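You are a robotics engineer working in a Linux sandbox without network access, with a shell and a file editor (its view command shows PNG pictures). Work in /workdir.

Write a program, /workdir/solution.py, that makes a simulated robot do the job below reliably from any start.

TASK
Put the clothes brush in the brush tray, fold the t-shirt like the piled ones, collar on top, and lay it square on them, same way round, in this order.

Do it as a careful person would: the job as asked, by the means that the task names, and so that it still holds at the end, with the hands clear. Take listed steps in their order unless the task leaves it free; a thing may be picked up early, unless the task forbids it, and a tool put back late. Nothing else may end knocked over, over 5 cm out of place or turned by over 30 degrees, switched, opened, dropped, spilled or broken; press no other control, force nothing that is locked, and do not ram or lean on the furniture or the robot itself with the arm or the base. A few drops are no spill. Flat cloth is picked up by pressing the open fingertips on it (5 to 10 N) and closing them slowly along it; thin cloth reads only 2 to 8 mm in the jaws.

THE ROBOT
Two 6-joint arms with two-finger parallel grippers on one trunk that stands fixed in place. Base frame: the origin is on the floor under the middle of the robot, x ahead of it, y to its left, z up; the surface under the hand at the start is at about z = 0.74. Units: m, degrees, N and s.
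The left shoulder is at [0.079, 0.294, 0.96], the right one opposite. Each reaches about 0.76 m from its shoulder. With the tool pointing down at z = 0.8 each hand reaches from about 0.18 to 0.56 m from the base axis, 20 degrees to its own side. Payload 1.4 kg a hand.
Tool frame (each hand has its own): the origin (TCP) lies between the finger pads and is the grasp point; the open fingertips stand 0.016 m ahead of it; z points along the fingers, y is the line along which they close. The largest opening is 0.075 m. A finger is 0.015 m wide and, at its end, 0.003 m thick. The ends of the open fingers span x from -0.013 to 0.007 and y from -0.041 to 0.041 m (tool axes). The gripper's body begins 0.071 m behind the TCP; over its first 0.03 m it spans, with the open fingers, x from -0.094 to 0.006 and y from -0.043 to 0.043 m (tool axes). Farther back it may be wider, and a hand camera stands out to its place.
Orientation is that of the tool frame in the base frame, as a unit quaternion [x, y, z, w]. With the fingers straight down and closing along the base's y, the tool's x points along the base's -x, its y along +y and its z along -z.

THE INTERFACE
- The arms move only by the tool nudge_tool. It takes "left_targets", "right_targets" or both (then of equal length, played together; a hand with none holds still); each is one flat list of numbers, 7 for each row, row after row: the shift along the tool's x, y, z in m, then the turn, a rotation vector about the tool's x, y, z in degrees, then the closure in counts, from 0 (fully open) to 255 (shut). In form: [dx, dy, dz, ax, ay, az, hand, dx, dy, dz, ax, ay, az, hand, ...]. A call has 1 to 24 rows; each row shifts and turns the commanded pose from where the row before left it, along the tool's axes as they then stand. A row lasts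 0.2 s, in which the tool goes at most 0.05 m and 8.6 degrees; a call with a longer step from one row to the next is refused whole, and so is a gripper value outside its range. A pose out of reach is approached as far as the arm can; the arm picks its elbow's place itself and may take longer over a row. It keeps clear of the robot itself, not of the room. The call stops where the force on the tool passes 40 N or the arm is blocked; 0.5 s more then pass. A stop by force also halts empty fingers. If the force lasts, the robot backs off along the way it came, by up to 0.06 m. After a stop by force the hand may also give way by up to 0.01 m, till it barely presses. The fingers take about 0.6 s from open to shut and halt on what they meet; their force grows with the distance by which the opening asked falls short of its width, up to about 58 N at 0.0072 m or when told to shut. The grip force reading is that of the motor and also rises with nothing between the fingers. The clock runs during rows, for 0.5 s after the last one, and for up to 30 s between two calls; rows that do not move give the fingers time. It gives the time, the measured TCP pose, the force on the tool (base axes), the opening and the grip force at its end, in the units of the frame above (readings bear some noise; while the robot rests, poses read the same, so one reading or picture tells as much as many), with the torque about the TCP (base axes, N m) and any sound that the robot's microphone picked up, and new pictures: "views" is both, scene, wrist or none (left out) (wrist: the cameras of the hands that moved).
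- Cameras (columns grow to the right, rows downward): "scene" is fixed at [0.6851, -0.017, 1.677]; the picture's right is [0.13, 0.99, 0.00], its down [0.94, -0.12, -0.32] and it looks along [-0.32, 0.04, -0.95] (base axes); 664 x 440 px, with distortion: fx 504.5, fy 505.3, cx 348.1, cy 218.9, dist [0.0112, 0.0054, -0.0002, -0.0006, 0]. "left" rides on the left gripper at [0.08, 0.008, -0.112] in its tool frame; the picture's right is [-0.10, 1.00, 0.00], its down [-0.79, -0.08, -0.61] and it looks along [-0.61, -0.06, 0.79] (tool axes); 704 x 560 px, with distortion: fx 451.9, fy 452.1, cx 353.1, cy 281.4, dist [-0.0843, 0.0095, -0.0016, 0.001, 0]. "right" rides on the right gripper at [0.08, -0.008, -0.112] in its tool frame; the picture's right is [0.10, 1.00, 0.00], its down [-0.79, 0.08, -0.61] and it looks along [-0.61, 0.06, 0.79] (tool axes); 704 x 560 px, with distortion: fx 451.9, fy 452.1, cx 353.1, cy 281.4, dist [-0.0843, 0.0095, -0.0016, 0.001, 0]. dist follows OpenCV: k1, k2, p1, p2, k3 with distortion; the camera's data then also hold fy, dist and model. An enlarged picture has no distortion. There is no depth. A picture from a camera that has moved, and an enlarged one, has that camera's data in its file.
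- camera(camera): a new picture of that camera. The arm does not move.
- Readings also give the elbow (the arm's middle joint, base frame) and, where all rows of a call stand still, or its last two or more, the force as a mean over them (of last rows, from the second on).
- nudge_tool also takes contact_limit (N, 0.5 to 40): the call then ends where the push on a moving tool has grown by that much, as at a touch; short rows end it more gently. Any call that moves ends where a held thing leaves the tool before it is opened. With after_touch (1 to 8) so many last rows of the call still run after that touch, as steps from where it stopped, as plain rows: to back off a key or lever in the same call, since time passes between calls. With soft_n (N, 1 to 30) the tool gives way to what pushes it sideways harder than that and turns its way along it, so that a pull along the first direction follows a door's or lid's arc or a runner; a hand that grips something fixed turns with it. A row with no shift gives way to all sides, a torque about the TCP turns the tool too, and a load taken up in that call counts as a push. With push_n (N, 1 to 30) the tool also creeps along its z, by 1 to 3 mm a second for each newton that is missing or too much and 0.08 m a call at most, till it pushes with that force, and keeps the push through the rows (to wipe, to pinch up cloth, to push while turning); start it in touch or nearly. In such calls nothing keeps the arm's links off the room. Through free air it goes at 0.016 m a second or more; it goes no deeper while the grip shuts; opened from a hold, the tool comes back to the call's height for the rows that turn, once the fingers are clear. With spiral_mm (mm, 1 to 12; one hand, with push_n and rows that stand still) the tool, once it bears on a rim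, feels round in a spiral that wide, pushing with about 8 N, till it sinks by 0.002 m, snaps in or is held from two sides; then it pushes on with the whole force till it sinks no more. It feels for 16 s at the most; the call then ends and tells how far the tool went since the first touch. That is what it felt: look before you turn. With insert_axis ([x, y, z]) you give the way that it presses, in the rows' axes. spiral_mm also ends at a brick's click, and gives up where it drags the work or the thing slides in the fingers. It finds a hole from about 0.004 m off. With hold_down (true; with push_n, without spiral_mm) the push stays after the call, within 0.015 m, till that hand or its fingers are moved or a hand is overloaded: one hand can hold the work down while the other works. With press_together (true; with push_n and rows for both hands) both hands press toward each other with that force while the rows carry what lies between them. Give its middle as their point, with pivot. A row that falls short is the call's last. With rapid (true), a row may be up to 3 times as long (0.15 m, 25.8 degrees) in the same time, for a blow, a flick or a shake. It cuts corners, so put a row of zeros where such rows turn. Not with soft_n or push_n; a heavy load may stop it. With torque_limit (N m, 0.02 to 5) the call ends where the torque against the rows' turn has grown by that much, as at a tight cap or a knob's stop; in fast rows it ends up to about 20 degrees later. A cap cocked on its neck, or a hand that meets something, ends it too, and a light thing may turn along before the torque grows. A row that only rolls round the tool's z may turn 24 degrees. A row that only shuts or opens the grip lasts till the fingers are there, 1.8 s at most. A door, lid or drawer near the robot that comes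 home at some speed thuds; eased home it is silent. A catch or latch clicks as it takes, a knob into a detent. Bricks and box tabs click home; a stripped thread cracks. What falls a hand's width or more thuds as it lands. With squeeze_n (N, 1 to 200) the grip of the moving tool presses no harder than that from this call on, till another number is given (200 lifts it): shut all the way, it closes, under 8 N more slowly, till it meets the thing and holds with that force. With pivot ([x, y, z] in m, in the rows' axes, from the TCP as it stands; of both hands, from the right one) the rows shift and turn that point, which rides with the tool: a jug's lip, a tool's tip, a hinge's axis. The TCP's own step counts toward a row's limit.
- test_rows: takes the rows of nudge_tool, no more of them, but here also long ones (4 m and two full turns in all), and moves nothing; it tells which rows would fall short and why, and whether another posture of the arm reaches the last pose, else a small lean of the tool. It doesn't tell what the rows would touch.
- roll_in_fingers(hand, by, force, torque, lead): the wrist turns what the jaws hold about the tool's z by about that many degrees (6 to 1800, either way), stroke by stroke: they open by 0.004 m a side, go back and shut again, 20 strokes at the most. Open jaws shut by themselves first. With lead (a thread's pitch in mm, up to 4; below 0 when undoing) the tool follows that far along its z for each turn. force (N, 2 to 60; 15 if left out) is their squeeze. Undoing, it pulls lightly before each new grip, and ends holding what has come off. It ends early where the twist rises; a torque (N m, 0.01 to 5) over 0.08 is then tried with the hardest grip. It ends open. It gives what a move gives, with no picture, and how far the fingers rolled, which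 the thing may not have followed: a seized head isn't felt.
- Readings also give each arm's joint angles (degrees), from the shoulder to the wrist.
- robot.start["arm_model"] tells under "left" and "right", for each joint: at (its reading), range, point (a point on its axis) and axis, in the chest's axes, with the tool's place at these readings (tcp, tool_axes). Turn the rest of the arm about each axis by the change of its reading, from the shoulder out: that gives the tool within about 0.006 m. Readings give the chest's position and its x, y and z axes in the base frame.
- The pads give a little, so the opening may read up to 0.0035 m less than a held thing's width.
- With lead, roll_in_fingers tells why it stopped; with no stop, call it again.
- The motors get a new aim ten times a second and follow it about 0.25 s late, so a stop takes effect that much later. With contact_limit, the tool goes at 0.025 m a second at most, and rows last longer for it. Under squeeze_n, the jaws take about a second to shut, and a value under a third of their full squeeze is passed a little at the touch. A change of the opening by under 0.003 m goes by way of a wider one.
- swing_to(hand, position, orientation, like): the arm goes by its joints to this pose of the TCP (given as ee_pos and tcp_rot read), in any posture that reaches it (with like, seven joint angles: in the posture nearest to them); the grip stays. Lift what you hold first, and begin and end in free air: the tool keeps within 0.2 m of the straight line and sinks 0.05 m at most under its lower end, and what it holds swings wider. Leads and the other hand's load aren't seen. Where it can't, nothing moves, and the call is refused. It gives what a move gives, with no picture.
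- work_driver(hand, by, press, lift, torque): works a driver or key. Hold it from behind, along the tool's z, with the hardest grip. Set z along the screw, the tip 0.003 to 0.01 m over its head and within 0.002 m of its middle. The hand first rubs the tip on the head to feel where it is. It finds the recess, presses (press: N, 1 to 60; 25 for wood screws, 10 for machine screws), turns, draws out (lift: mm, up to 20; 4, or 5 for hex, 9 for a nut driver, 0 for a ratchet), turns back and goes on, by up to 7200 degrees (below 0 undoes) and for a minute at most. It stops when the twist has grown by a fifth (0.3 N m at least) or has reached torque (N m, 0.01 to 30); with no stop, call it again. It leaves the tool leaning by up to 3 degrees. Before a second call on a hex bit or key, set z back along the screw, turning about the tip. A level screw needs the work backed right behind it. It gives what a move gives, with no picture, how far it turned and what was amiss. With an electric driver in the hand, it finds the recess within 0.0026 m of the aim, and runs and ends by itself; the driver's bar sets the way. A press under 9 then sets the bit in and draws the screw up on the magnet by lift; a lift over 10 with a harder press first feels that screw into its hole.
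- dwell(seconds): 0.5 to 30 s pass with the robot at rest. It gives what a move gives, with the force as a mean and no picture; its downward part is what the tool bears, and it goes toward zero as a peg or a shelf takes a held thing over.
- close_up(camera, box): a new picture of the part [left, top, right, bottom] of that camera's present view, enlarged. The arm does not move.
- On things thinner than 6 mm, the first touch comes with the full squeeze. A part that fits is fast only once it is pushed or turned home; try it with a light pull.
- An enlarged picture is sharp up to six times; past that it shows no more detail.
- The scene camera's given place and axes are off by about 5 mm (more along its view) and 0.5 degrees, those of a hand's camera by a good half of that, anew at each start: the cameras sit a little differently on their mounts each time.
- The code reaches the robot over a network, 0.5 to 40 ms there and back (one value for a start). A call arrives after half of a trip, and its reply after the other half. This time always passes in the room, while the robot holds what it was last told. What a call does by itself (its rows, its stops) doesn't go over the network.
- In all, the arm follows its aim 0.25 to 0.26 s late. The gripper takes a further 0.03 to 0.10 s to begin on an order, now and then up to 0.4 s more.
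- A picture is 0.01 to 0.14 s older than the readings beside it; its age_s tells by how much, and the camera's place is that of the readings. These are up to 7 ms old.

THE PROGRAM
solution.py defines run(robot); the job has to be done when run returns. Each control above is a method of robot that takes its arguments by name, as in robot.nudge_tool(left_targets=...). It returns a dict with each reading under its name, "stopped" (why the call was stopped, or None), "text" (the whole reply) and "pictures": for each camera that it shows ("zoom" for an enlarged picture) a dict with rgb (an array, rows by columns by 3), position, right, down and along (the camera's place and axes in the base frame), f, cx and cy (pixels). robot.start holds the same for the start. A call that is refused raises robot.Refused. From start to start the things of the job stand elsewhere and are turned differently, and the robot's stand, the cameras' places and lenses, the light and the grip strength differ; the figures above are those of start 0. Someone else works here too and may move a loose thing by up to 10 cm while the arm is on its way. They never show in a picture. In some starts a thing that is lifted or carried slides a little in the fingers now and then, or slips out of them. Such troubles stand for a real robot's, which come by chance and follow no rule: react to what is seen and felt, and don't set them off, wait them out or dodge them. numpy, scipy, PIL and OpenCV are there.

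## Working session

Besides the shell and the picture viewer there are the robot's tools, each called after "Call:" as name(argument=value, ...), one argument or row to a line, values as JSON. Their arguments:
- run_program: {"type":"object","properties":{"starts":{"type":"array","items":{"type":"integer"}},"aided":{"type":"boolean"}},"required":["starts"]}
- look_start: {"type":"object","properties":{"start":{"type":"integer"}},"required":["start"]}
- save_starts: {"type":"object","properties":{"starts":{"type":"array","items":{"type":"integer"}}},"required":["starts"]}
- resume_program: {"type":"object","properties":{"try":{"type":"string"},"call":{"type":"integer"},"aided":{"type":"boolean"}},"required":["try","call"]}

Start 0 reads:
clock: 0.0
left_ee_pos: [0.3429, 0.1959, 0.9525]
left_tcp_rot: [0.005, 1.0, -0.005, 0.002]
left_contact_force: [-0.8, 1.1, -0.2]
left_ft_torque: [0.0, -0.02, 0.01]
left_finger_gap: 0.0753
left_grasp_force: 0.0
left_joint angles: [17.5, 15.4, 0.0, 93.2, 71.0, 89.5, 16.9]
left_elbow: [0.1484, 0.2733, 1.2149]
right_ee_pos: [0.3239, -0.0799, 0.9531]
right_tcp_rot: [-0.003, 1.0, 0.006, 0.001]
right_contact_force: [-0.9, -0.3, -0.2]
right_ft_torque: [0.01, -0.01, -0.02]
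right_finger_gap: 0.075
right_grasp_force: 0.0
right_joint angles: [35.4, 23.4, 0.0, 82.4, 73.8, 89.5, 34.9]
right_elbow: [0.1612, -0.2268, 1.1997]
chest position: [0.0, 0.0, 0.9599]
chest axes: [[1.0, 0.0, 0.0], [0.0, 1.0, 0.0], [0.0, 0.0, 1.0]]
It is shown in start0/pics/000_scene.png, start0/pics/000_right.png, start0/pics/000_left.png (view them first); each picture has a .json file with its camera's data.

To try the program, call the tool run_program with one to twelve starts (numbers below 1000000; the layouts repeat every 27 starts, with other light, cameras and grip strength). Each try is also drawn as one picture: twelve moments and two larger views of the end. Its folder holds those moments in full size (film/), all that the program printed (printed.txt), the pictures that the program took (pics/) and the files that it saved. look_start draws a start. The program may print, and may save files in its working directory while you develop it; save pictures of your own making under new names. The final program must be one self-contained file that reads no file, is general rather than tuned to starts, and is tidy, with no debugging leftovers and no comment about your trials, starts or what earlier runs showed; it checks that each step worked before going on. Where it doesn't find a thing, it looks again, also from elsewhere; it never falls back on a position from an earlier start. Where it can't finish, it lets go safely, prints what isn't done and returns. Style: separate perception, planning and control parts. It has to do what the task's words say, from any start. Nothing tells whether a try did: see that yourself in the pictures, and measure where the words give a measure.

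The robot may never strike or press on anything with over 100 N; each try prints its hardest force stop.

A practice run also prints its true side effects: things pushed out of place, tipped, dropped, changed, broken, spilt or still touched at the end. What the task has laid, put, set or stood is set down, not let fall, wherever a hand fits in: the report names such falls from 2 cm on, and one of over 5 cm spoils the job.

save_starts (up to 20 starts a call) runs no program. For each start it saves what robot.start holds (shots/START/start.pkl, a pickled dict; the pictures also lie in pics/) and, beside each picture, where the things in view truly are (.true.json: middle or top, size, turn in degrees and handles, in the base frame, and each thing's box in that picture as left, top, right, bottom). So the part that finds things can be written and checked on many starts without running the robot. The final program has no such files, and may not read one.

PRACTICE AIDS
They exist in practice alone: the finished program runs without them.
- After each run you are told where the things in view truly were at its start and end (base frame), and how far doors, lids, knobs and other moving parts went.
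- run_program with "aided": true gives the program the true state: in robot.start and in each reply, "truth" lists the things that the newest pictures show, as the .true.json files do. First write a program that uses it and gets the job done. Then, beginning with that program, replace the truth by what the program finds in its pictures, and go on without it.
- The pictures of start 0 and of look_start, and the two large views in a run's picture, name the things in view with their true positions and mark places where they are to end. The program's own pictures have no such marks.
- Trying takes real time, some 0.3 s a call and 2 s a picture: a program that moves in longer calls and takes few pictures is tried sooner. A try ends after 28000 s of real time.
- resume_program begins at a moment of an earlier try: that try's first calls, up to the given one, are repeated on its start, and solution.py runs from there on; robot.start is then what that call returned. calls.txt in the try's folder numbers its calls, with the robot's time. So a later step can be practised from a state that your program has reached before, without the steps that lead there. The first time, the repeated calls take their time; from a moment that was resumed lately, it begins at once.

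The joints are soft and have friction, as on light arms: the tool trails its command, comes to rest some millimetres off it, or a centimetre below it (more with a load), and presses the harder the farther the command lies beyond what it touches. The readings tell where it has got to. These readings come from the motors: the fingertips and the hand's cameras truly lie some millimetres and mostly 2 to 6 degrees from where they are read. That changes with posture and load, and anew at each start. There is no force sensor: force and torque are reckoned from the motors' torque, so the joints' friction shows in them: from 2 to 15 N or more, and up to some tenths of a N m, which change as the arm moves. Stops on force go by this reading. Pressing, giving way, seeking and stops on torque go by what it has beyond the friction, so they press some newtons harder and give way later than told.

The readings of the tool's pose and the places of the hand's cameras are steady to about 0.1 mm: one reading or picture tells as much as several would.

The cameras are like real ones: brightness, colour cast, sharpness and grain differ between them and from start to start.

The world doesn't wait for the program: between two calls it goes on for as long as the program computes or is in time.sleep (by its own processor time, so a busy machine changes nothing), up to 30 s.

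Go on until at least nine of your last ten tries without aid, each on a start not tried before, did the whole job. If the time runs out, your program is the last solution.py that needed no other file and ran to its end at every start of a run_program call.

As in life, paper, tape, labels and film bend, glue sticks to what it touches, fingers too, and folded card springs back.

```bash
cd /workdir; ls -laR . | head -50; cat start0/pics/*.json; nproc; free -g; python3 -c "import numpy, scipy, cv2, PIL, sys; print(sys.version, numpy.__version__, scipy.__version__, cv2.__version__)"
```

```text
.:
total 16
drwxr-xr-x  4 agent agent 4096 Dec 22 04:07 .
drwxr-xr-x 22 root  root  4096 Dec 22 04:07 ..
drwxr-xr-x  2 agent agent 4096 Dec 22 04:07 pics
drwxr-xr-x  3 agent agent 4096 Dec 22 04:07 start0

./pics:
total 8
drwxr-xr-x 2 agent agent 4096 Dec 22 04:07 .
drwxr-xr-x 4 agent agent 4096 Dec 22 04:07 ..

./start0:
total 12
drwxr-xr-x 3 agent agent 4096 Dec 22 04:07 .
drwxr-xr-x 4 agent agent 4096 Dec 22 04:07 ..
drwxr-xr-x 2 agent agent 4096 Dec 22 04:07 pics

./start0/pics:
total 1292
drwxr-xr-x 2 agent agent   4096 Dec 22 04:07 .
drwxr-xr-x 3 agent agent   4096 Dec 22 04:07 ..
-rw-r--r-- 1 agent agent    276 Jan  1  1970 000_left.json
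-rw-r--r-- 1 agent agent 475467 Jan  1  1970 000_left.png
-rw-r--r-- 1 agent agent    275 Jan  1  1970 000_right.json
-rw-r--r-- 1 agent agent 453090 Jan  1  1970 000_right.png
-rw-r--r-- 1 agent agent    275 Jan  1  1970 000_scene.json
-rw-r--r-- 1 agent agent 366732 Jan  1  1970 000_scene.png
{"position": [0.2622, 0.2052, 1.0633], "right": [0.1074, 0.9942, -0.0095], "down": [0.783, -0.0786, 0.617], "along": [0.6127, -0.0738, -0.7868], "f": 451.9, "cx": 353.1, "cy": 281.4, "fy": 452.1, "dist": [-0.0843, 0.0095, -0.0016, 0.001, 0], "model": "radial", "age_s": 0.046}{"position": [0.244, -0.0898, 1.0638], "right": [-0.1051, 0.9944, 0.0107], "down": [0.7849, 0.0763, 0.6149], "along": [0.6107, 0.073, -0.7885], "f": 451.9, "cx": 353.1, "cy": 281.4, "fy": 452.1, "dist": [-0.0843, 0.0095, -0.0016, 0.001, 0], "model": "radial", "age_s": 0.039}{"position": [0.6851, -0.017, 1.677], "right": [0.1285, 0.9917, 0.0], "down": [0.9394, -0.1217, -0.3206], "along": [-0.3179, 0.0412, -0.9472], "f": 504.5, "cx": 348.1, "cy": 218.9, "fy": 505.3, "dist": [0.0112, 0.0054, -0.0002, -0.0006, 0], "model": "radial", "age_s": 0.046}2
               total        used        free      shared  buff/cache   available
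Mem:               3           0           3           0           0           3
Swap:              0           0           0
3.13.15 (main, Aug  5 2026, 12:25:43) [GCC 15.3.0] 2.3.5 1.16.1 4.12.0
```

View /workdir/start0/pics/000_scene.png

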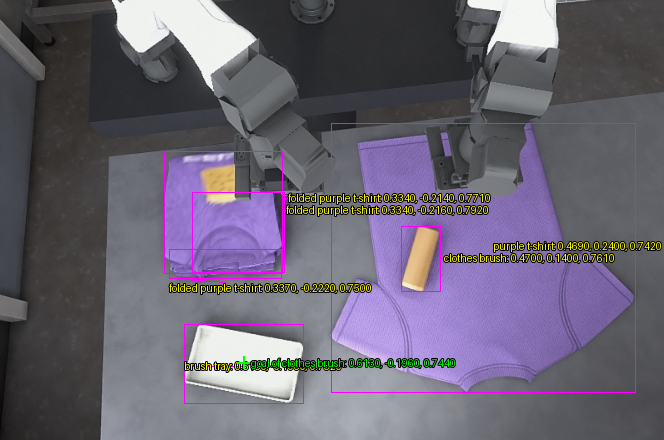

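View /workdir/start0/pics/000_right.png

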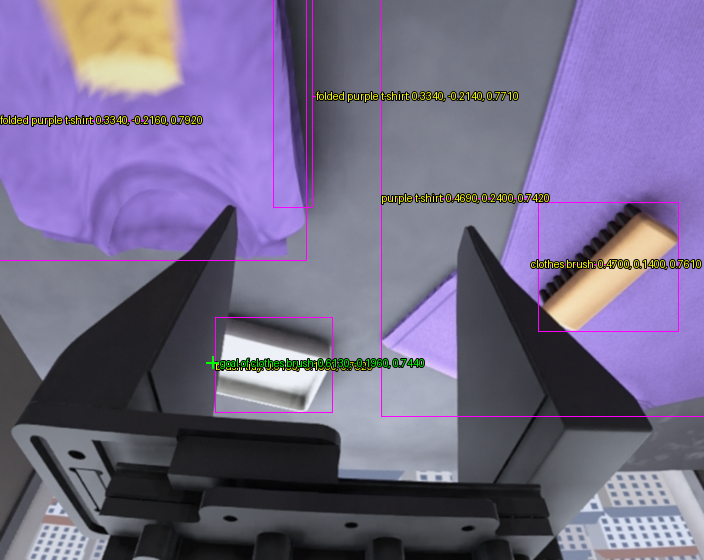

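View /workdir/start0/pics/000_left.png

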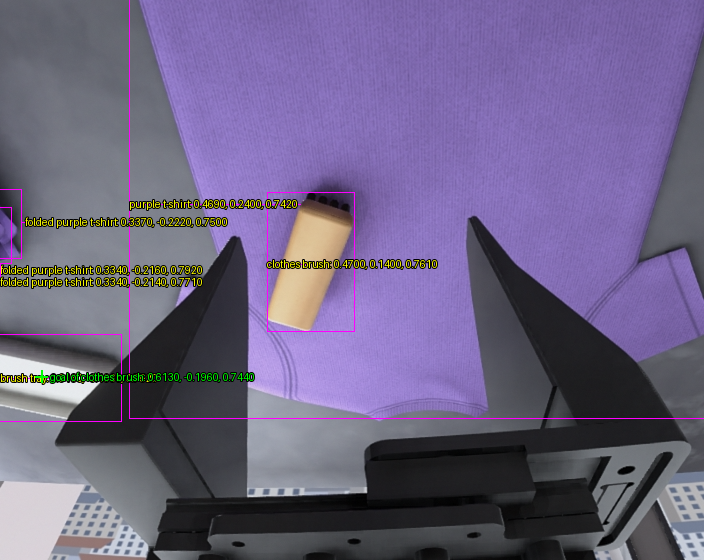

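Call:
save_starts(
  starts=[0,1,2,3,4,5,6,7,8,9,10,11,12,13,14,15,16,17,18,19],
)

```text
shots/0: start.pkl, pics/000_scene.true.json, pics/000_right.true.json, pics/000_left.true.json
shots/1: start.pkl, pics/000_scene.true.json, pics/000_right.true.json, pics/000_left.true.json
shots/2: start.pkl, pics/000_scene.true.json, pics/000_right.true.json, pics/000_left.true.json
shots/3: start.pkl, pics/000_scene.true.json, pics/000_right.true.json, pics/000_left.true.json
shots/4: start.pkl, pics/000_scene.true.json, pics/000_right.true.json, pics/000_left.true.json
shots/5: start.pkl, pics/000_scene.true.json, pics/000_right.true.json, pics/000_left.true.json
shots/6: start.pkl, pics/000_scene.true.json, pics/000_right.true.json, pics/000_left.true.json
shots/7: start.pkl, pics/000_scene.true.json, pics/000_right.true.json, pics/000_left.true.json
shots/8: start.pkl, pics/000_scene.true.json, pics/000_right.true.json, pics/000_left.true.json
shots/9: start.pkl, pics/000_scene.true.json, pics/000_right.true.json, pics/000_left.true.json
shots/10: start.pkl, pics/000_scene.true.json, pics/000_right.true.json, pics/000_left.true.json
shots/11: start.pkl, pics/000_scene.true.json, pics/000_right.true.json, pics/000_left.true.json
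shots/12: start.pkl, pics/000_scene.true.json, pics/000_right.true.json, pics/000_left.true.json
shots/13: start.pkl, pics/000_scene.true.json, pics/000_right.true.json, pics/000_left.true.json
shots/14: start.pkl, pics/000_scene.true.json, pics/000_right.true.json, pics/000_left.true.json
shots/15: start.pkl, pics/000_scene.true.json, pics/000_right.true.json, pics/000_left.true.json
shots/16: start.pkl, pics/000_scene.true.json, pics/000_right.true.json, pics/000_left.true.json
shots/17: start.pkl, pics/000_scene.true.json, pics/000_right.true.json, pics/000_left.true.json
shots/18: start.pkl, pics/000_scene.true.json, pics/000_right.true.json, pics/000_left.true.json
shots/19: start.pkl, pics/000_scene.true.json, pics/000_right.true.json, pics/000_left.true.json
```

Call:
save_starts(
  starts=[20,21,22,23,24,25,26,27,28,29,30,31,32,33,34,35,36,37,38,39],
)

```text
shots/20: start.pkl, pics/000_scene.true.json, pics/000_right.true.json, pics/000_left.true.json
shots/21: start.pkl, pics/000_scene.true.json, pics/000_right.true.json, pics/000_left.true.json
shots/22: start.pkl, pics/000_scene.true.json, pics/000_right.true.json, pics/000_left.true.json
shots/23: start.pkl, pics/000_scene.true.json, pics/000_right.true.json, pics/000_left.true.json
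shots/24: start.pkl, pics/000_scene.true.json, pics/000_right.true.json, pics/000_left.true.json
shots/25: start.pkl, pics/000_scene.true.json, pics/000_right.true.json, pics/000_left.true.json
shots/26: start.pkl, pics/000_scene.true.json, pics/000_right.true.json, pics/000_left.true.json
shots/27: start.pkl, pics/000_scene.true.json, pics/000_right.true.json, pics/000_left.true.json
shots/28: start.pkl, pics/000_scene.true.json, pics/000_right.true.json, pics/000_left.true.json
shots/29: start.pkl, pics/000_scene.true.json, pics/000_right.true.json, pics/000_left.true.json
shots/30: start.pkl, pics/000_scene.true.json, pics/000_right.true.json, pics/000_left.true.json
shots/31: start.pkl, pics/000_scene.true.json, pics/000_right.true.json, pics/000_left.true.json
shots/32: start.pkl, pics/000_scene.true.json, pics/000_right.true.json, pics/000_left.true.json
shots/33: start.pkl, pics/000_scene.true.json, pics/000_right.true.json, pics/000_left.true.json
shots/34: start.pkl, pics/000_scene.true.json, pics/000_right.true.json, pics/000_left.true.json
shots/35: start.pkl, pics/000_scene.true.json, pics/000_right.true.json, pics/000_left.true.json
shots/36: start.pkl, pics/000_scene.true.json, pics/000_right.true.json, pics/000_left.true.json
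shots/37: start.pkl, pics/000_scene.true.json, pics/000_right.true.json, pics/000_left.true.json
shots/38: start.pkl, pics/000_scene.true.json, pics/000_right.true.json, pics/000_left.true.json
shots/39: start.pkl, pics/000_scene.true.json, pics/000_right.true.json, pics/000_left.true.json
```

```bash
cd /workdir; ls shots/0 shots/0/pics; cat shots/0/pics/000_scene.true.json; echo; python3 -c "
import pickle
s=pickle.load(open('shots/0/start.pkl','rb'))
for k,v in s.items():
    if k=='pictures':
        for c,p in v.items(): print(c,{a:(b if a!='rgb' else b.shape) for a,b in p.items()})
    else: print(k,v)
"
python3 -c "
from PIL import Image
for k in range(3):
    im=Image.new('RGB',(664*3,440*3))
    for i in range(9):
        im.paste(Image.open(f'shots/{k*9+i}/pics/000_scene.png'),((i%3)*664,(i//3)*440))
    im.save(f'/tmp/m{k}.png')
"
```

```text
shots/0:
pics
start.pkl

shots/0/pics:
000_left.json
000_left.png
000_left.true.json
000_right.json
000_right.png
000_right.true.json
000_scene.json
000_scene.png
000_scene.true.json
{"time_s": 0.0, "things": [{"name": "clothes brush", "centre": [0.47, 0.14, 0.761], "size": [0.12, 0.042, 0.035], "yaw": -25.0, "tilt": 0, "foot_top_z": [0.744, 0.779], "box": [401, 226, 440, 291]}, {"name": "brush tray", "top": [0.613, -0.196, 0.744], "size": [0.18, 0.09], "yaw": -108.0}, {"name": "purple t-shirt", "centre": [0.469, 0.24, 0.742], "corners": [[0.596, 0.515, 0.743], [0.209, 0.422, 0.743], [0.209, 0.058, 0.742], [0.596, -0.035, 0.743]], "top_z": 0.747, "own_corners": [[0.209, 0.058, 0.742], [0.209, 0.422, 0.743], [0.596, 0.515, 0.743], [0.596, -0.035, 0.743]], "lies_open": 1.0, "neck": [0.693, 0.24, 0.742], "box": [331, 123, 635, 392]}, {"name": "folded purple t-shirt", "centre": [0.334, -0.216, 0.792], "size": [0.215, 0.244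, 0.021], "yaw": -90.0, "tilt": 0, "foot_top_z": [0.781, 0.802], "box": [164, 151, 282, 273]}, {"name": "folded purple t-shirt", "centre": [0.334, -0.214, 0.771], "size": [0.215, 0.244, 0.021], "yaw": -89.0, "tilt": 0, "foot_top_z": [0.759, 0.783], "box": [192, 192, 284, 272]}, {"name": "folded purple t-shirt", "centre": [0.337, -0.222, 0.75], "size": [0.215, 0.244, 0.021], "yaw": -91.0, "tilt": 0, "foot_top_z": [0.738, 0.762], "box": [169, 249, 281, 278]}, {"name": "brush tray", "centre": [0.613, -0.196, 0.752], "size": [0.19, 0.1, 0.025], "yaw": -108.0, "tilt": 0, "foot_top_z": [0.74, 0.765], "box": [184, 324, 303, 403]}]}
stopped None
text clock: 0.0
left_ee_pos: [0.3429, 0.1959, 0.9525]
left_tcp_rot: [0.005, 1.0, -0.005, 0.002]
left_contact_force: [-0.8, 1.1, -0.2]
left_ft_torque: [0.0, -0.02, 0.01]
left_finger_gap: 0.0753
left_grasp_force: 0.0
left_joint angles: [17.5, 15.4, 0.0, 93.2, 71.0, 89.5, 16.9]
left_elbow: [0.1484, 0.2733, 1.2149]
right_ee_pos: [0.3239, -0.0799, 0.9531]
right_tcp_rot: [-0.003, 1.0, 0.006, 0.001]
right_contact_force: [-0.9, -0.3, -0.2]
right_ft_torque: [0.01, -0.01, -0.02]
right_finger_gap: 0.075
right_grasp_force: 0.0
right_joint angles: [35.4, 23.4, 0.0, 82.4, 73.8, 89.5, 34.9]
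right_elbow: [0.1612, -0.2268, 1.1997]
chest position: [0.0, 0.0, 0.9599]
chest axes: [[1.0, 0.0, 0.0], [0.0, 1.0, 0.0], [0.0, 0.0, 1.0]]
clock 0.0
left_ee_pos [0.3429, 0.1959, 0.9525]
left_tcp_rot [0.005, 1.0, -0.005, 0.002]
left_contact_force [-0.8, 1.1, -0.2]
left_ft_torque [0.0, -0.02, 0.01]
left_finger_gap 0.0753
left_grasp_force 0.0
left_joint angles [17.5, 15.4, 0.0, 93.2, 71.0, 89.5, 16.9]
left_elbow [0.1484, 0.2733, 1.2149]
right_ee_pos [0.3239, -0.0799, 0.9531]
right_tcp_rot [-0.003, 1.0, 0.006, 0.001]
right_contact_force [-0.9, -0.3, -0.2]
right_ft_torque [0.01, -0.01, -0.02]
right_finger_gap 0.075
right_grasp_force 0.0
right_joint angles [35.4, 23.4, 0.0, 82.4, 73.8, 89.5, 34.9]
right_elbow [0.1612, -0.2268, 1.1997]
chest position [0.0, 0.0, 0.9599]
chest axes [[1.0, 0.0, 0.0], [0.0, 1.0, 0.0], [0.0, 0.0, 1.0]]
scene {'position': array([ 0.6851, -0.017 ,  1.677 ]), 'right': array([0.1285, 0.9917, 0.    ]), 'down': array([ 0.9394, -0.1217, -0.3206]), 'along': array([-0.3179,  0.0412, -0.9472]), 'f': 504.5, 'cx': 348.1, 'cy': 218.9, 'fy': 505.3, 'dist': array([ 0.0112,  0.0054, -0.0002, -0.0006,  0.    ]), 'model': 'radial', 'age_s': 0.046, 'rgb': (440, 664, 3)}
right {'position': array([ 0.244 , -0.0898,  1.0638]), 'right': array([-0.1051,  0.9944,  0.0107]), 'down': array([0.7849, 0.0763, 0.6149]), 'along': array([ 0.6107,  0.073 , -0.7885]), 'f': 451.9, 'cx': 353.1, 'cy': 281.4, 'fy': 452.1, 'dist': array([-0.0843,  0.0095, -0.0016,  0.001 ,  0.    ]), 'model': 'radial', 'age_s': 0.039, 'rgb': (560, 704, 3)}
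left {'position': array([0.2622, 0.2052, 1.0633]), 'right': array([ 0.1074,  0.9942, -0.0095]), 'down': array([ 0.783 , -0.0786,  0.617 ]), 'along': array([ 0.6127, -0.0738, -0.7868]), 'f': 451.9, 'cx': 353.1, 'cy': 281.4, 'fy': 452.1, 'dist': array([-0.0843,  0.0095, -0.0016,  0.001 ,  0.    ]), 'model': 'radial', 'age_s': 0.046, 'rgb': (560, 704, 3)}
arm_model {'left': {'at': [17.51, 15.42, 0.0, 93.24, 70.98, 89.53, 16.94], 'range': [[-148.0, 173.0], [-88.0, 118.0], [0.0, 0.0], [2.0, 175.0], [-88.0, 88.0], [2.0, 178.0], [-118.0, 118.0]], 'point': [[0.06, 0.3, -0.0409], [0.0791, 0.294, 0.0], [0.0791, 0.294, 0.0], [0.146, 0.2728, 0.2545], [0.3857, 0.1972, 0.233], [0.4238, 0.1852, 0.1592], [0.3863, 0.1968, 0.1237]], 'axis': [[0.0, 0.0, -1.0], [0.3008, 0.9537, 0.0], [0.0, 0.0, 0.0], [0.3008, 0.9537, 0.0], [0.3008, 0.9537, 0.0], [0.9537, -0.3008, 0.0065], [-0.0037, 0.0098, 0.9999]], 'slides': [False, False, False, False, False, False, False], 'tcp': [0.3428, 0.1959, -0.0075], 'tool_axes': [[-0.9999, 0.01, -0.0038], [0.01, 0.9999, -0.0098], [0.0037, -0.0098, -0.9999]]}, 'right': {'at': [35.39, 23.39, 0.0, 82.41, 73.76, 89.51, 34.95], 'range': [[-148.0, 173.0], [-88.0, 118.0], [0.0, 0.0], [2.0, 175.0], [-88.0, 88.0], [2.0, 178.0], [-118.0, 118.0]], 'point': [[0.06, -0.3, -0.0409], [0.0763, -0.2884, 0.0], [0.0763, -0.2884, 0.0], [0.1617, -0.2277, 0.2423], [0.3673, -0.0817, 0.2333], [0.3999, -0.0585, 0.1596], [0.3678, -0.081, 0.124]], 'axis': [[0.0, 0.0, 1.0], [-0.5791, 0.8153, 0.0], [0.0, 0.0, 0.0], [-0.5791, 0.8153, 0.0], [-0.5791, 0.8153, 0.0], [-0.8152, -0.5791, -0.0076], [0.0013, 0.0114, -0.9999]], 'slides': [False, False, False, False, False, False, False], 'tcp': [0.3239, -0.0799, -0.007], 'tool_axes': [[-1.0, -0.0077, -0.0013], [-0.0077, 0.9999, 0.0114], [0.0013, 0.0114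, -0.9999]]}}
```

View /tmp/m0.png

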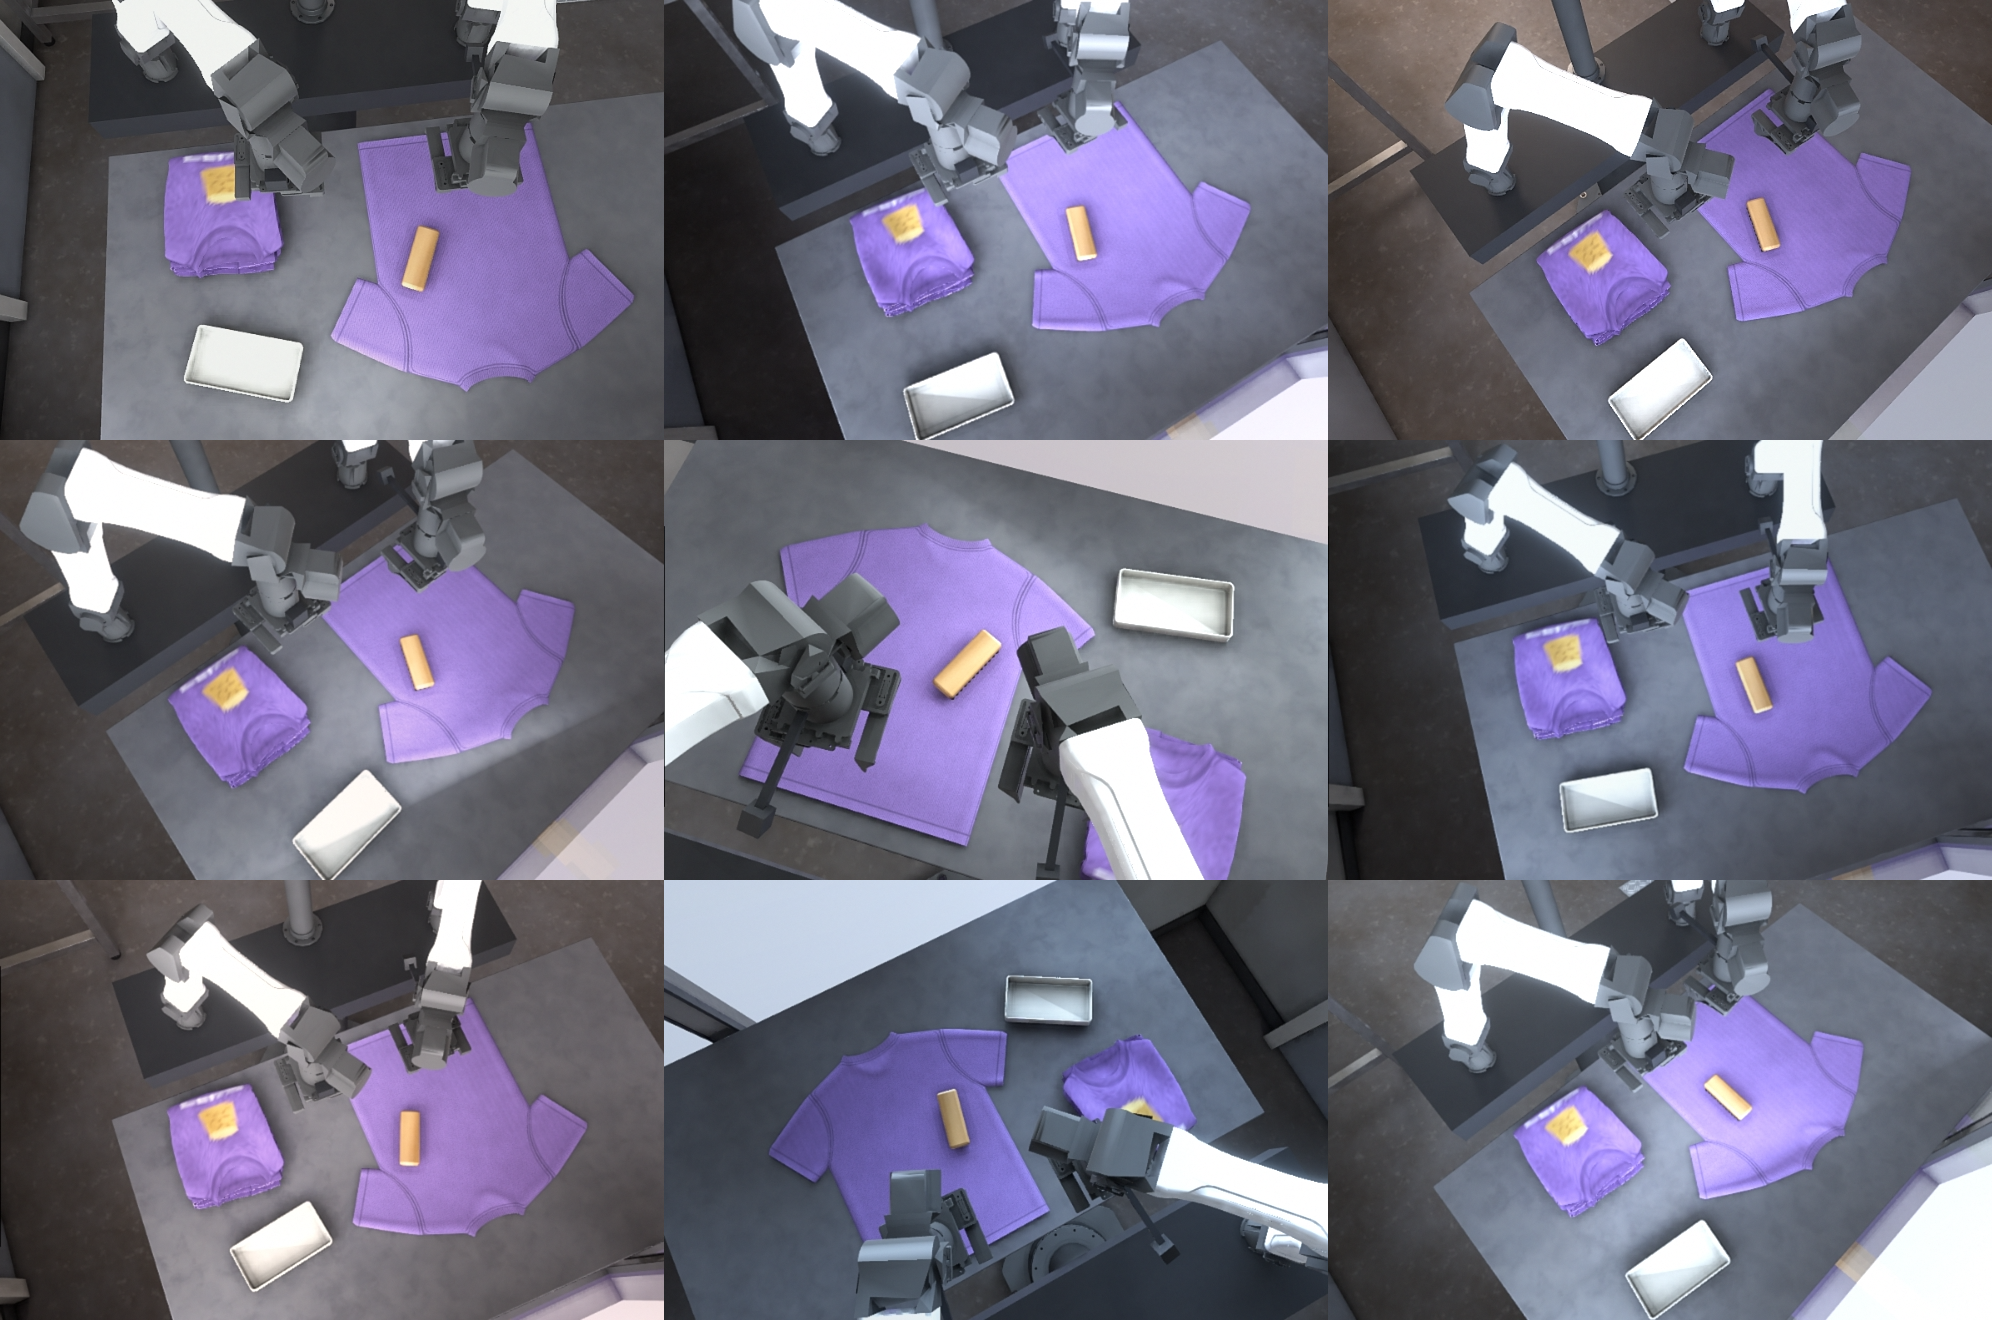

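View /tmp/m1.png

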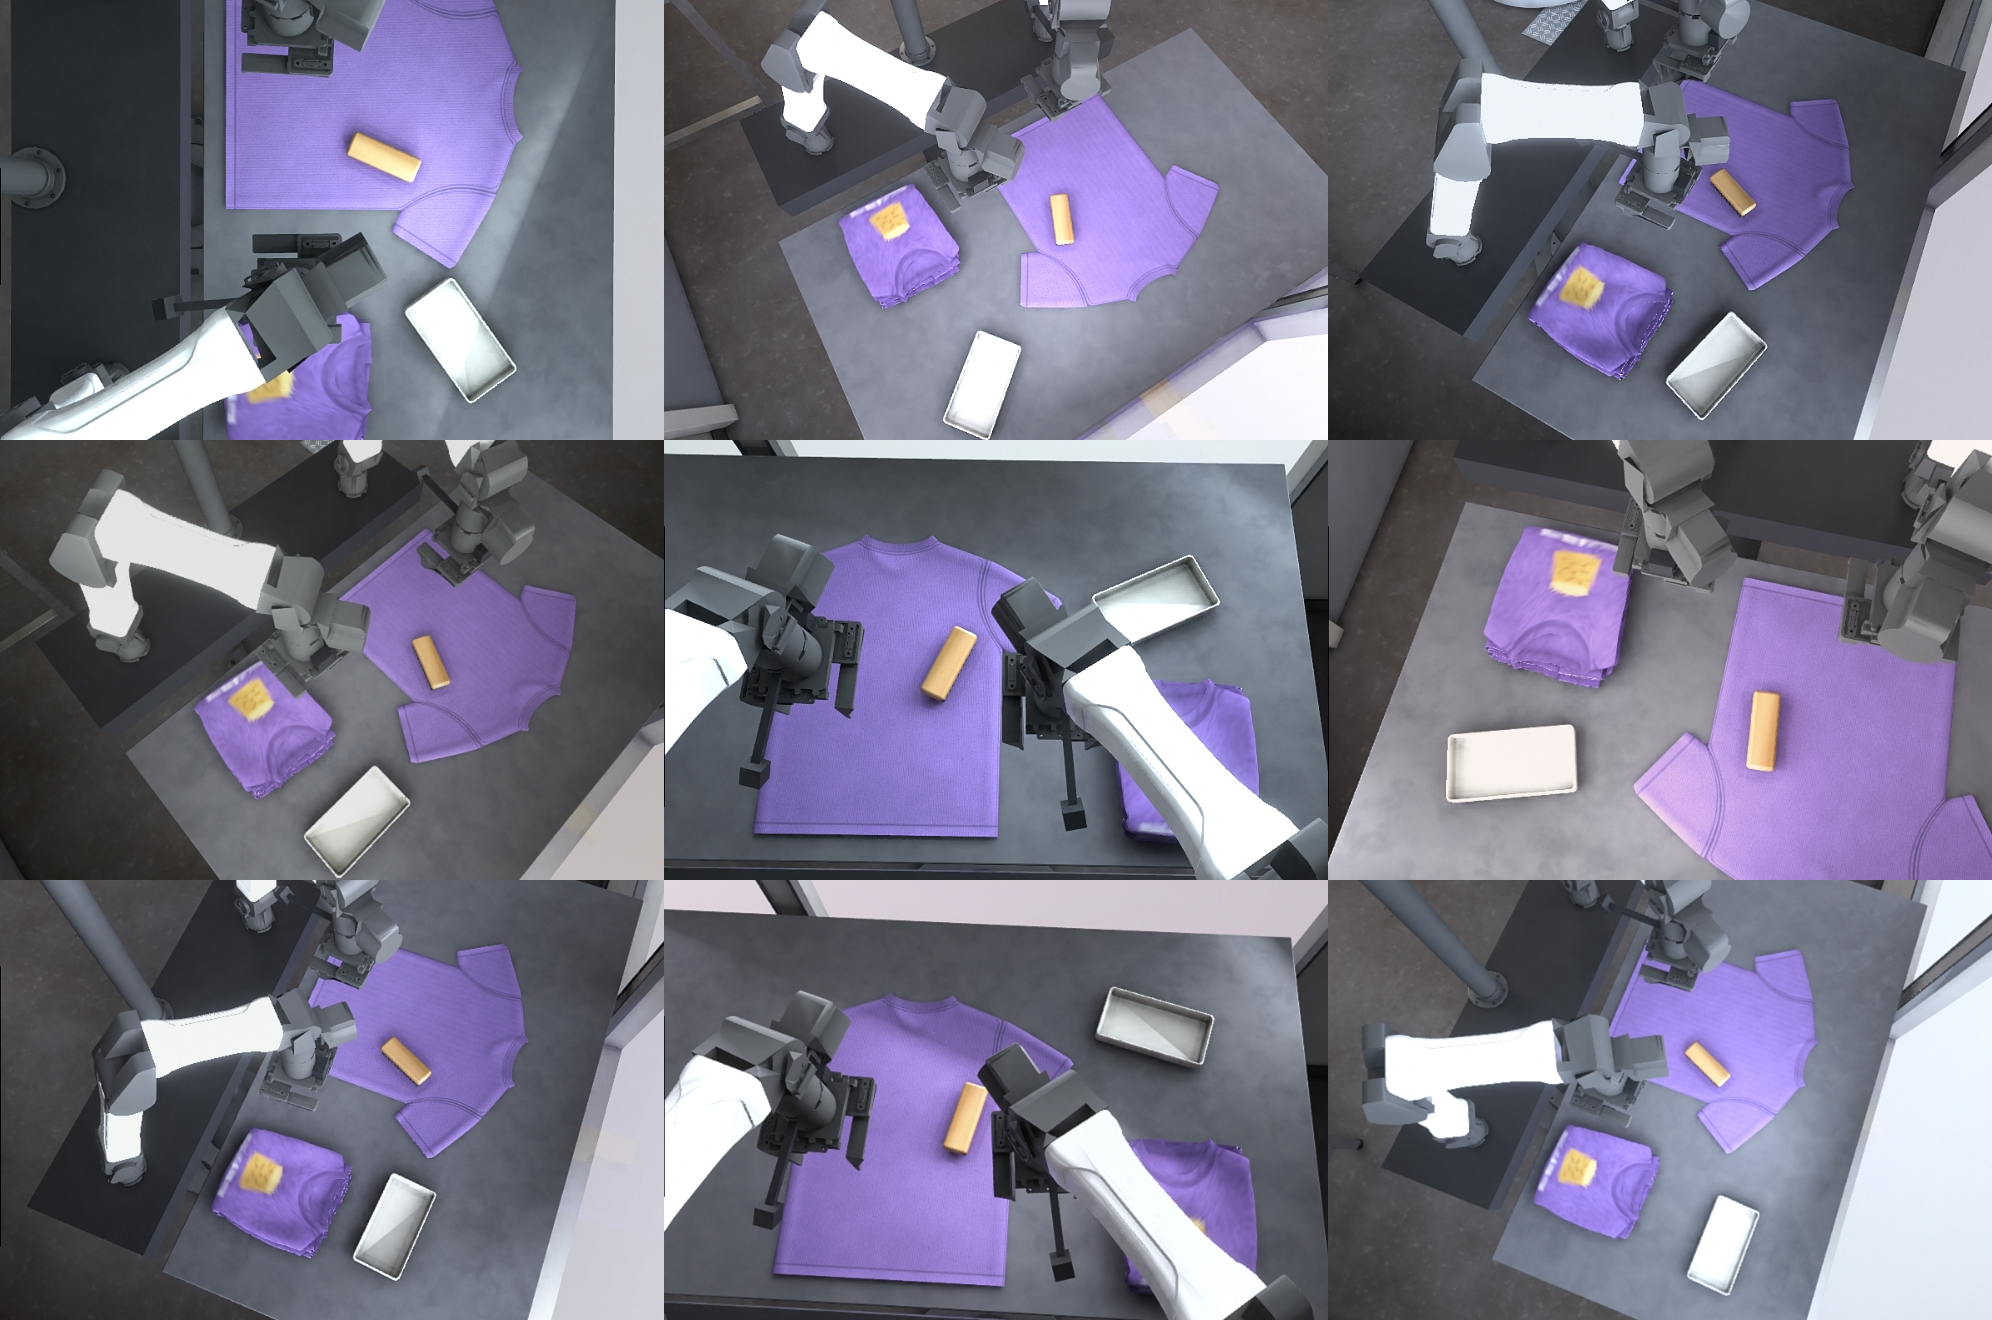

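View /tmp/m2.png

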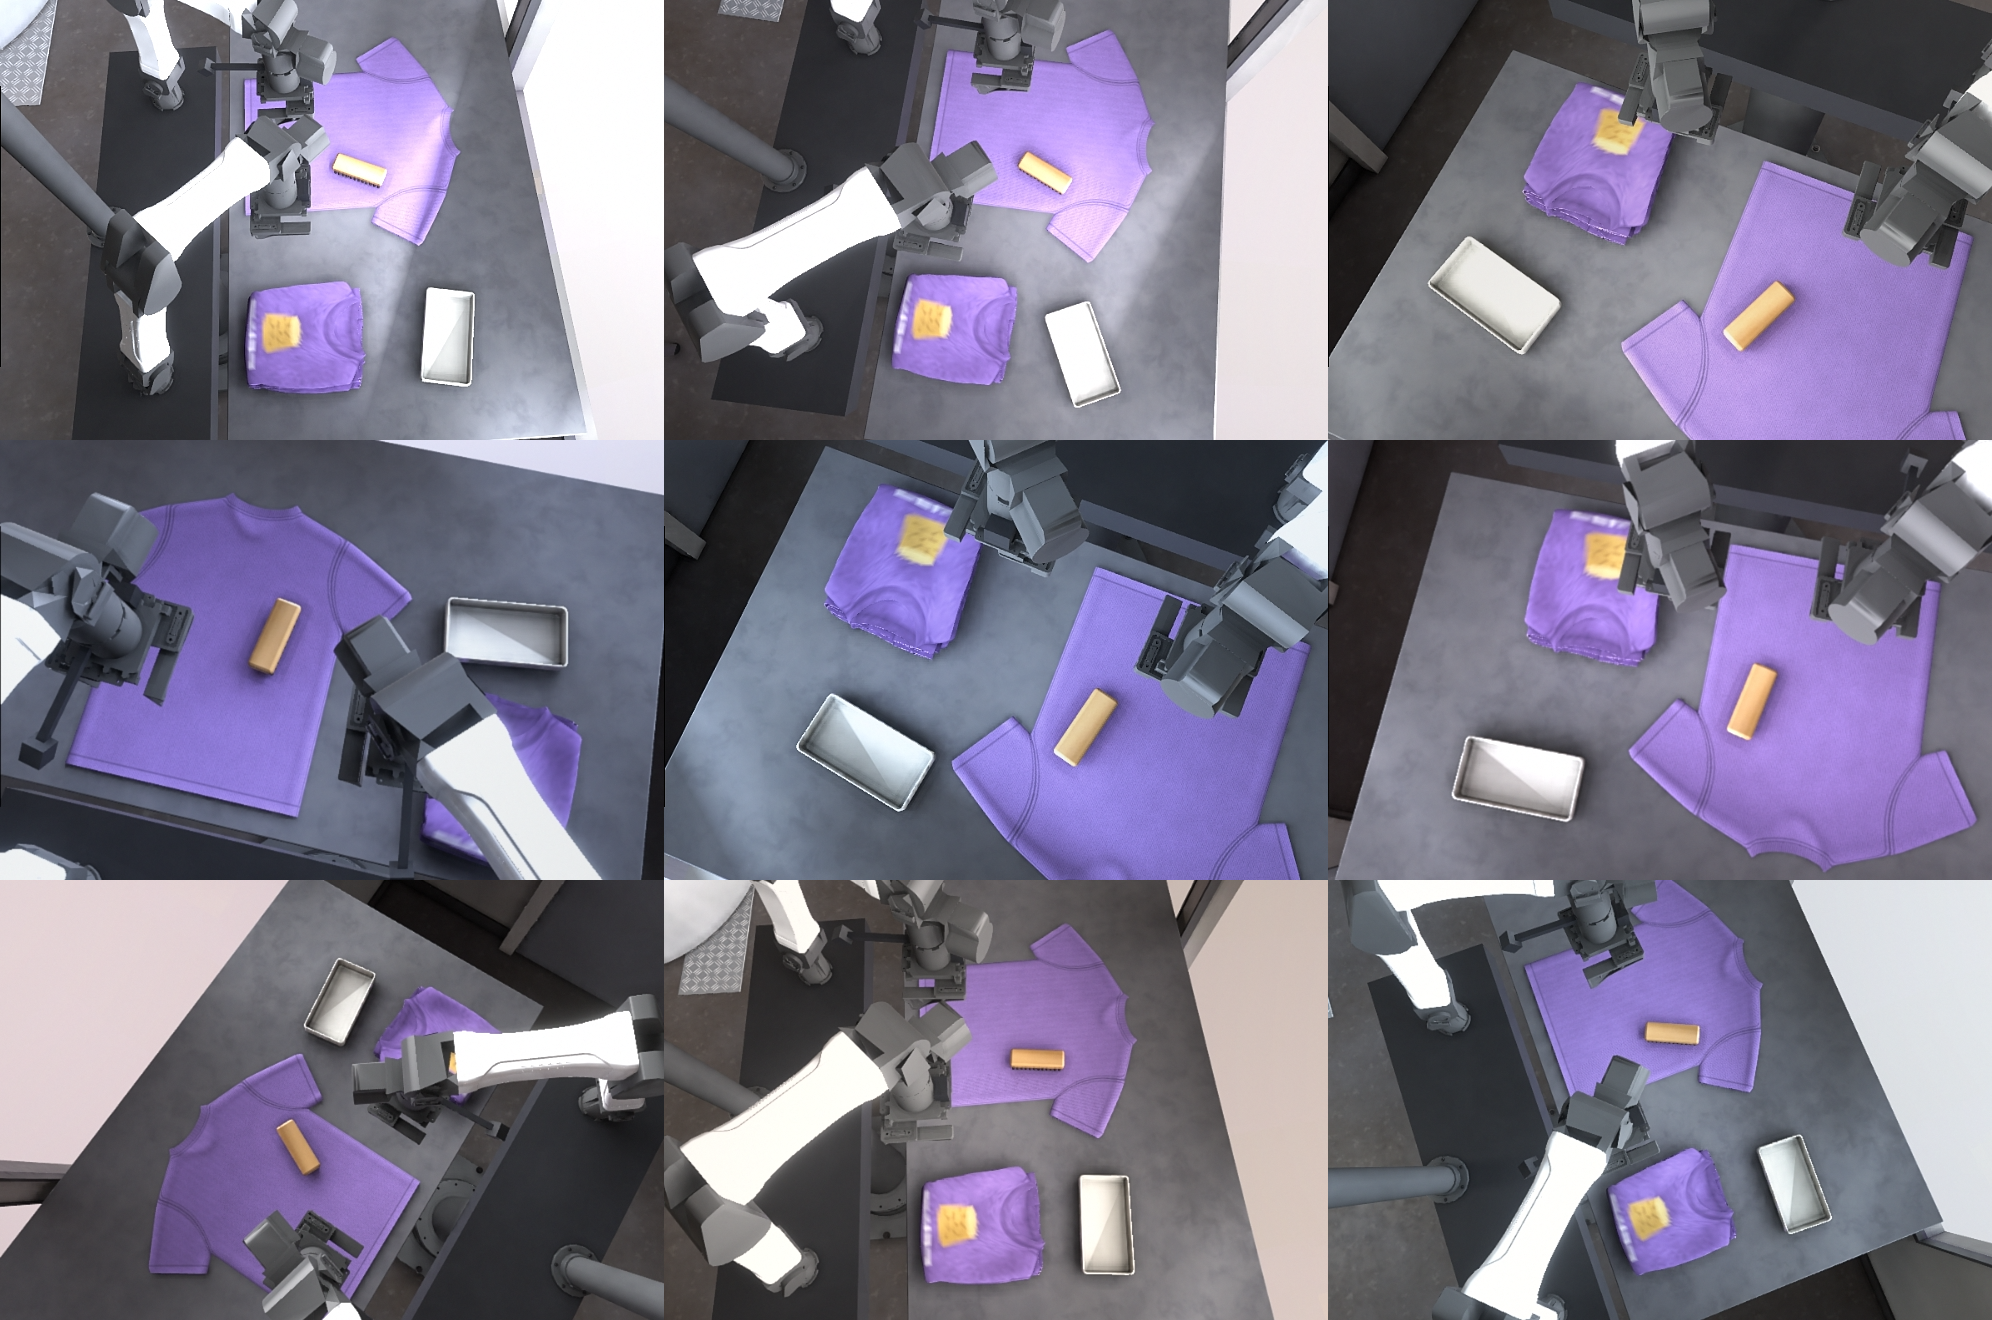

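```bash
cd /workdir; python3 -c "
import json,pickle,numpy as np
for s in range(40):
    th={}
    T=[]
    for c in ['scene','left','right']:
        for t in json.load(open(f'shots/{s}/pics/000_{c}.true.json'))['things']:
            t.pop('box',None)
            if t not in T: T.append(t)
    st=pickle.load(open(f'shots/{s}/start.pkl','rb'))
    b=[t for t in T if t['name']=='clothes brush'][0]
    tr=[t for t in T if t['name']=='brush tray' and 'centre' in t][0]
    sh=[t for t in T if t['name']=='purple t-shirt'][0]
    p=sorted([t for t in T if t['name'].startswith('folded')],key=lambda t:-t['centre'][2])
    oc=np.array(sh['own_corners'])
    print(s,'brush',b['centre'],b['yaw'],'tray',tr['centre'][:2],tr['yaw'],'shirt',sh['centre'],'ang',round(np.degrees(np.arctan2(*(np.array(sh['neck'])-sh['centre'])[1::-1])),1),'hemw',round(np.linalg.norm(oc[0]-oc[1]),3),'pile',len(p),p[0]['centre'],p[0]['yaw'],p[0]['size'], 'cam',st['pictures']['scene']['position'].round(2), st['pictures']['scene']['f'])
"

```

```text
0 brush [0.47, 0.14, 0.761] -25.0 tray [0.613, -0.196] -108.0 shirt [0.469, 0.24, 0.742] ang 0.0 hemw 0.364 pile 3 [0.334, -0.216, 0.792] -90.0 [0.215, 0.244, 0.021] cam [ 0.69 -0.02  1.68] 504.5
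1 brush [0.468, 0.094, 0.761] -19.0 tray [0.635, -0.279] -98.0 shirt [0.469, 0.19, 0.742] ang 0.0 hemw 0.364 pile 3 [0.329, -0.237, 0.792] -92.0 [0.215, 0.244, 0.021] cam [ 0.71 -0.21  1.7 ] 460.4
2 brush [0.47, 0.09, 0.761] -25.0 tray [0.589, -0.301] -92.0 shirt [0.469, 0.19, 0.742] ang 0.0 hemw 0.364 pile 3 [0.335, -0.249, 0.792] -89.0 [0.215, 0.244, 0.021] cam [ 0.61 -0.27  1.7 ] 441.9
3 brush [0.47, 0.14, 0.761] -25.0 tray [0.628, -0.176] -86.0 shirt [0.469, 0.24, 0.742] ang 0.0 hemw 0.364 pile 3 [0.327, -0.21, 0.792] -87.0 [0.215, 0.244, 0.021] cam [ 0.66 -0.19  1.65] 447.3Traceback (most recent call last):
  File "<string>", line 12, in <module>
    tr=[t for t in T if t['name']=='brush tray' and 'centre' in t][0]
       ~~~~~~~~~~~~~~~~~~~~~~~~~~~~~~~~~~~~~~~~~~~~~~~~~~~~~~~~~~~^^^
IndexError: list index out of range
```

Call:
look_start(
  start=14,
)

```text
clock: 0.0
left_ee_pos: [0.3239, 0.227, 1.0039]
left_tcp_rot: [0.004, 1.0, -0.001, 0.003]
left_contact_force: [-0.4, 0.1, -0.2]
left_ft_torque: [0.0, 0.0, 0.0]
left_finger_gap: 0.075
left_grasp_force: 0.0
left_joint angles: [13.4, 9.7, 0.0, 88.6, 81.4, 90.0, 12.9]
left_elbow: [0.1245, 0.2832, 1.2211]
right_ee_pos: [0.2707, -0.0375, 0.9527]
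right_tcp_rot: [-0.005, 1.0, 0.004, 0.0]
right_contact_force: [-1.3, -0.3, -0.3]
right_ft_torque: [0.01, -0.03, 0.0]
right_finger_gap: 0.0749
right_grasp_force: 0.1
right_joint angles: [45.8, 20.6, 0.0, 86.4, 72.7, 89.7, 45.2]
right_elbow: [0.1385, -0.2193, 1.211]
chest position: [-0.0001, 0.0002, 0.9599]
chest axes: [[1.0, 0.0, 0.0], [0.0, 1.0, 0.0], [0.0, 0.0, 1.0]]
pictures: runs/003_start14/pics/000_scene.png, runs/003_start14/pics/000_right.png, runs/003_start14/pics/000_left.png
```

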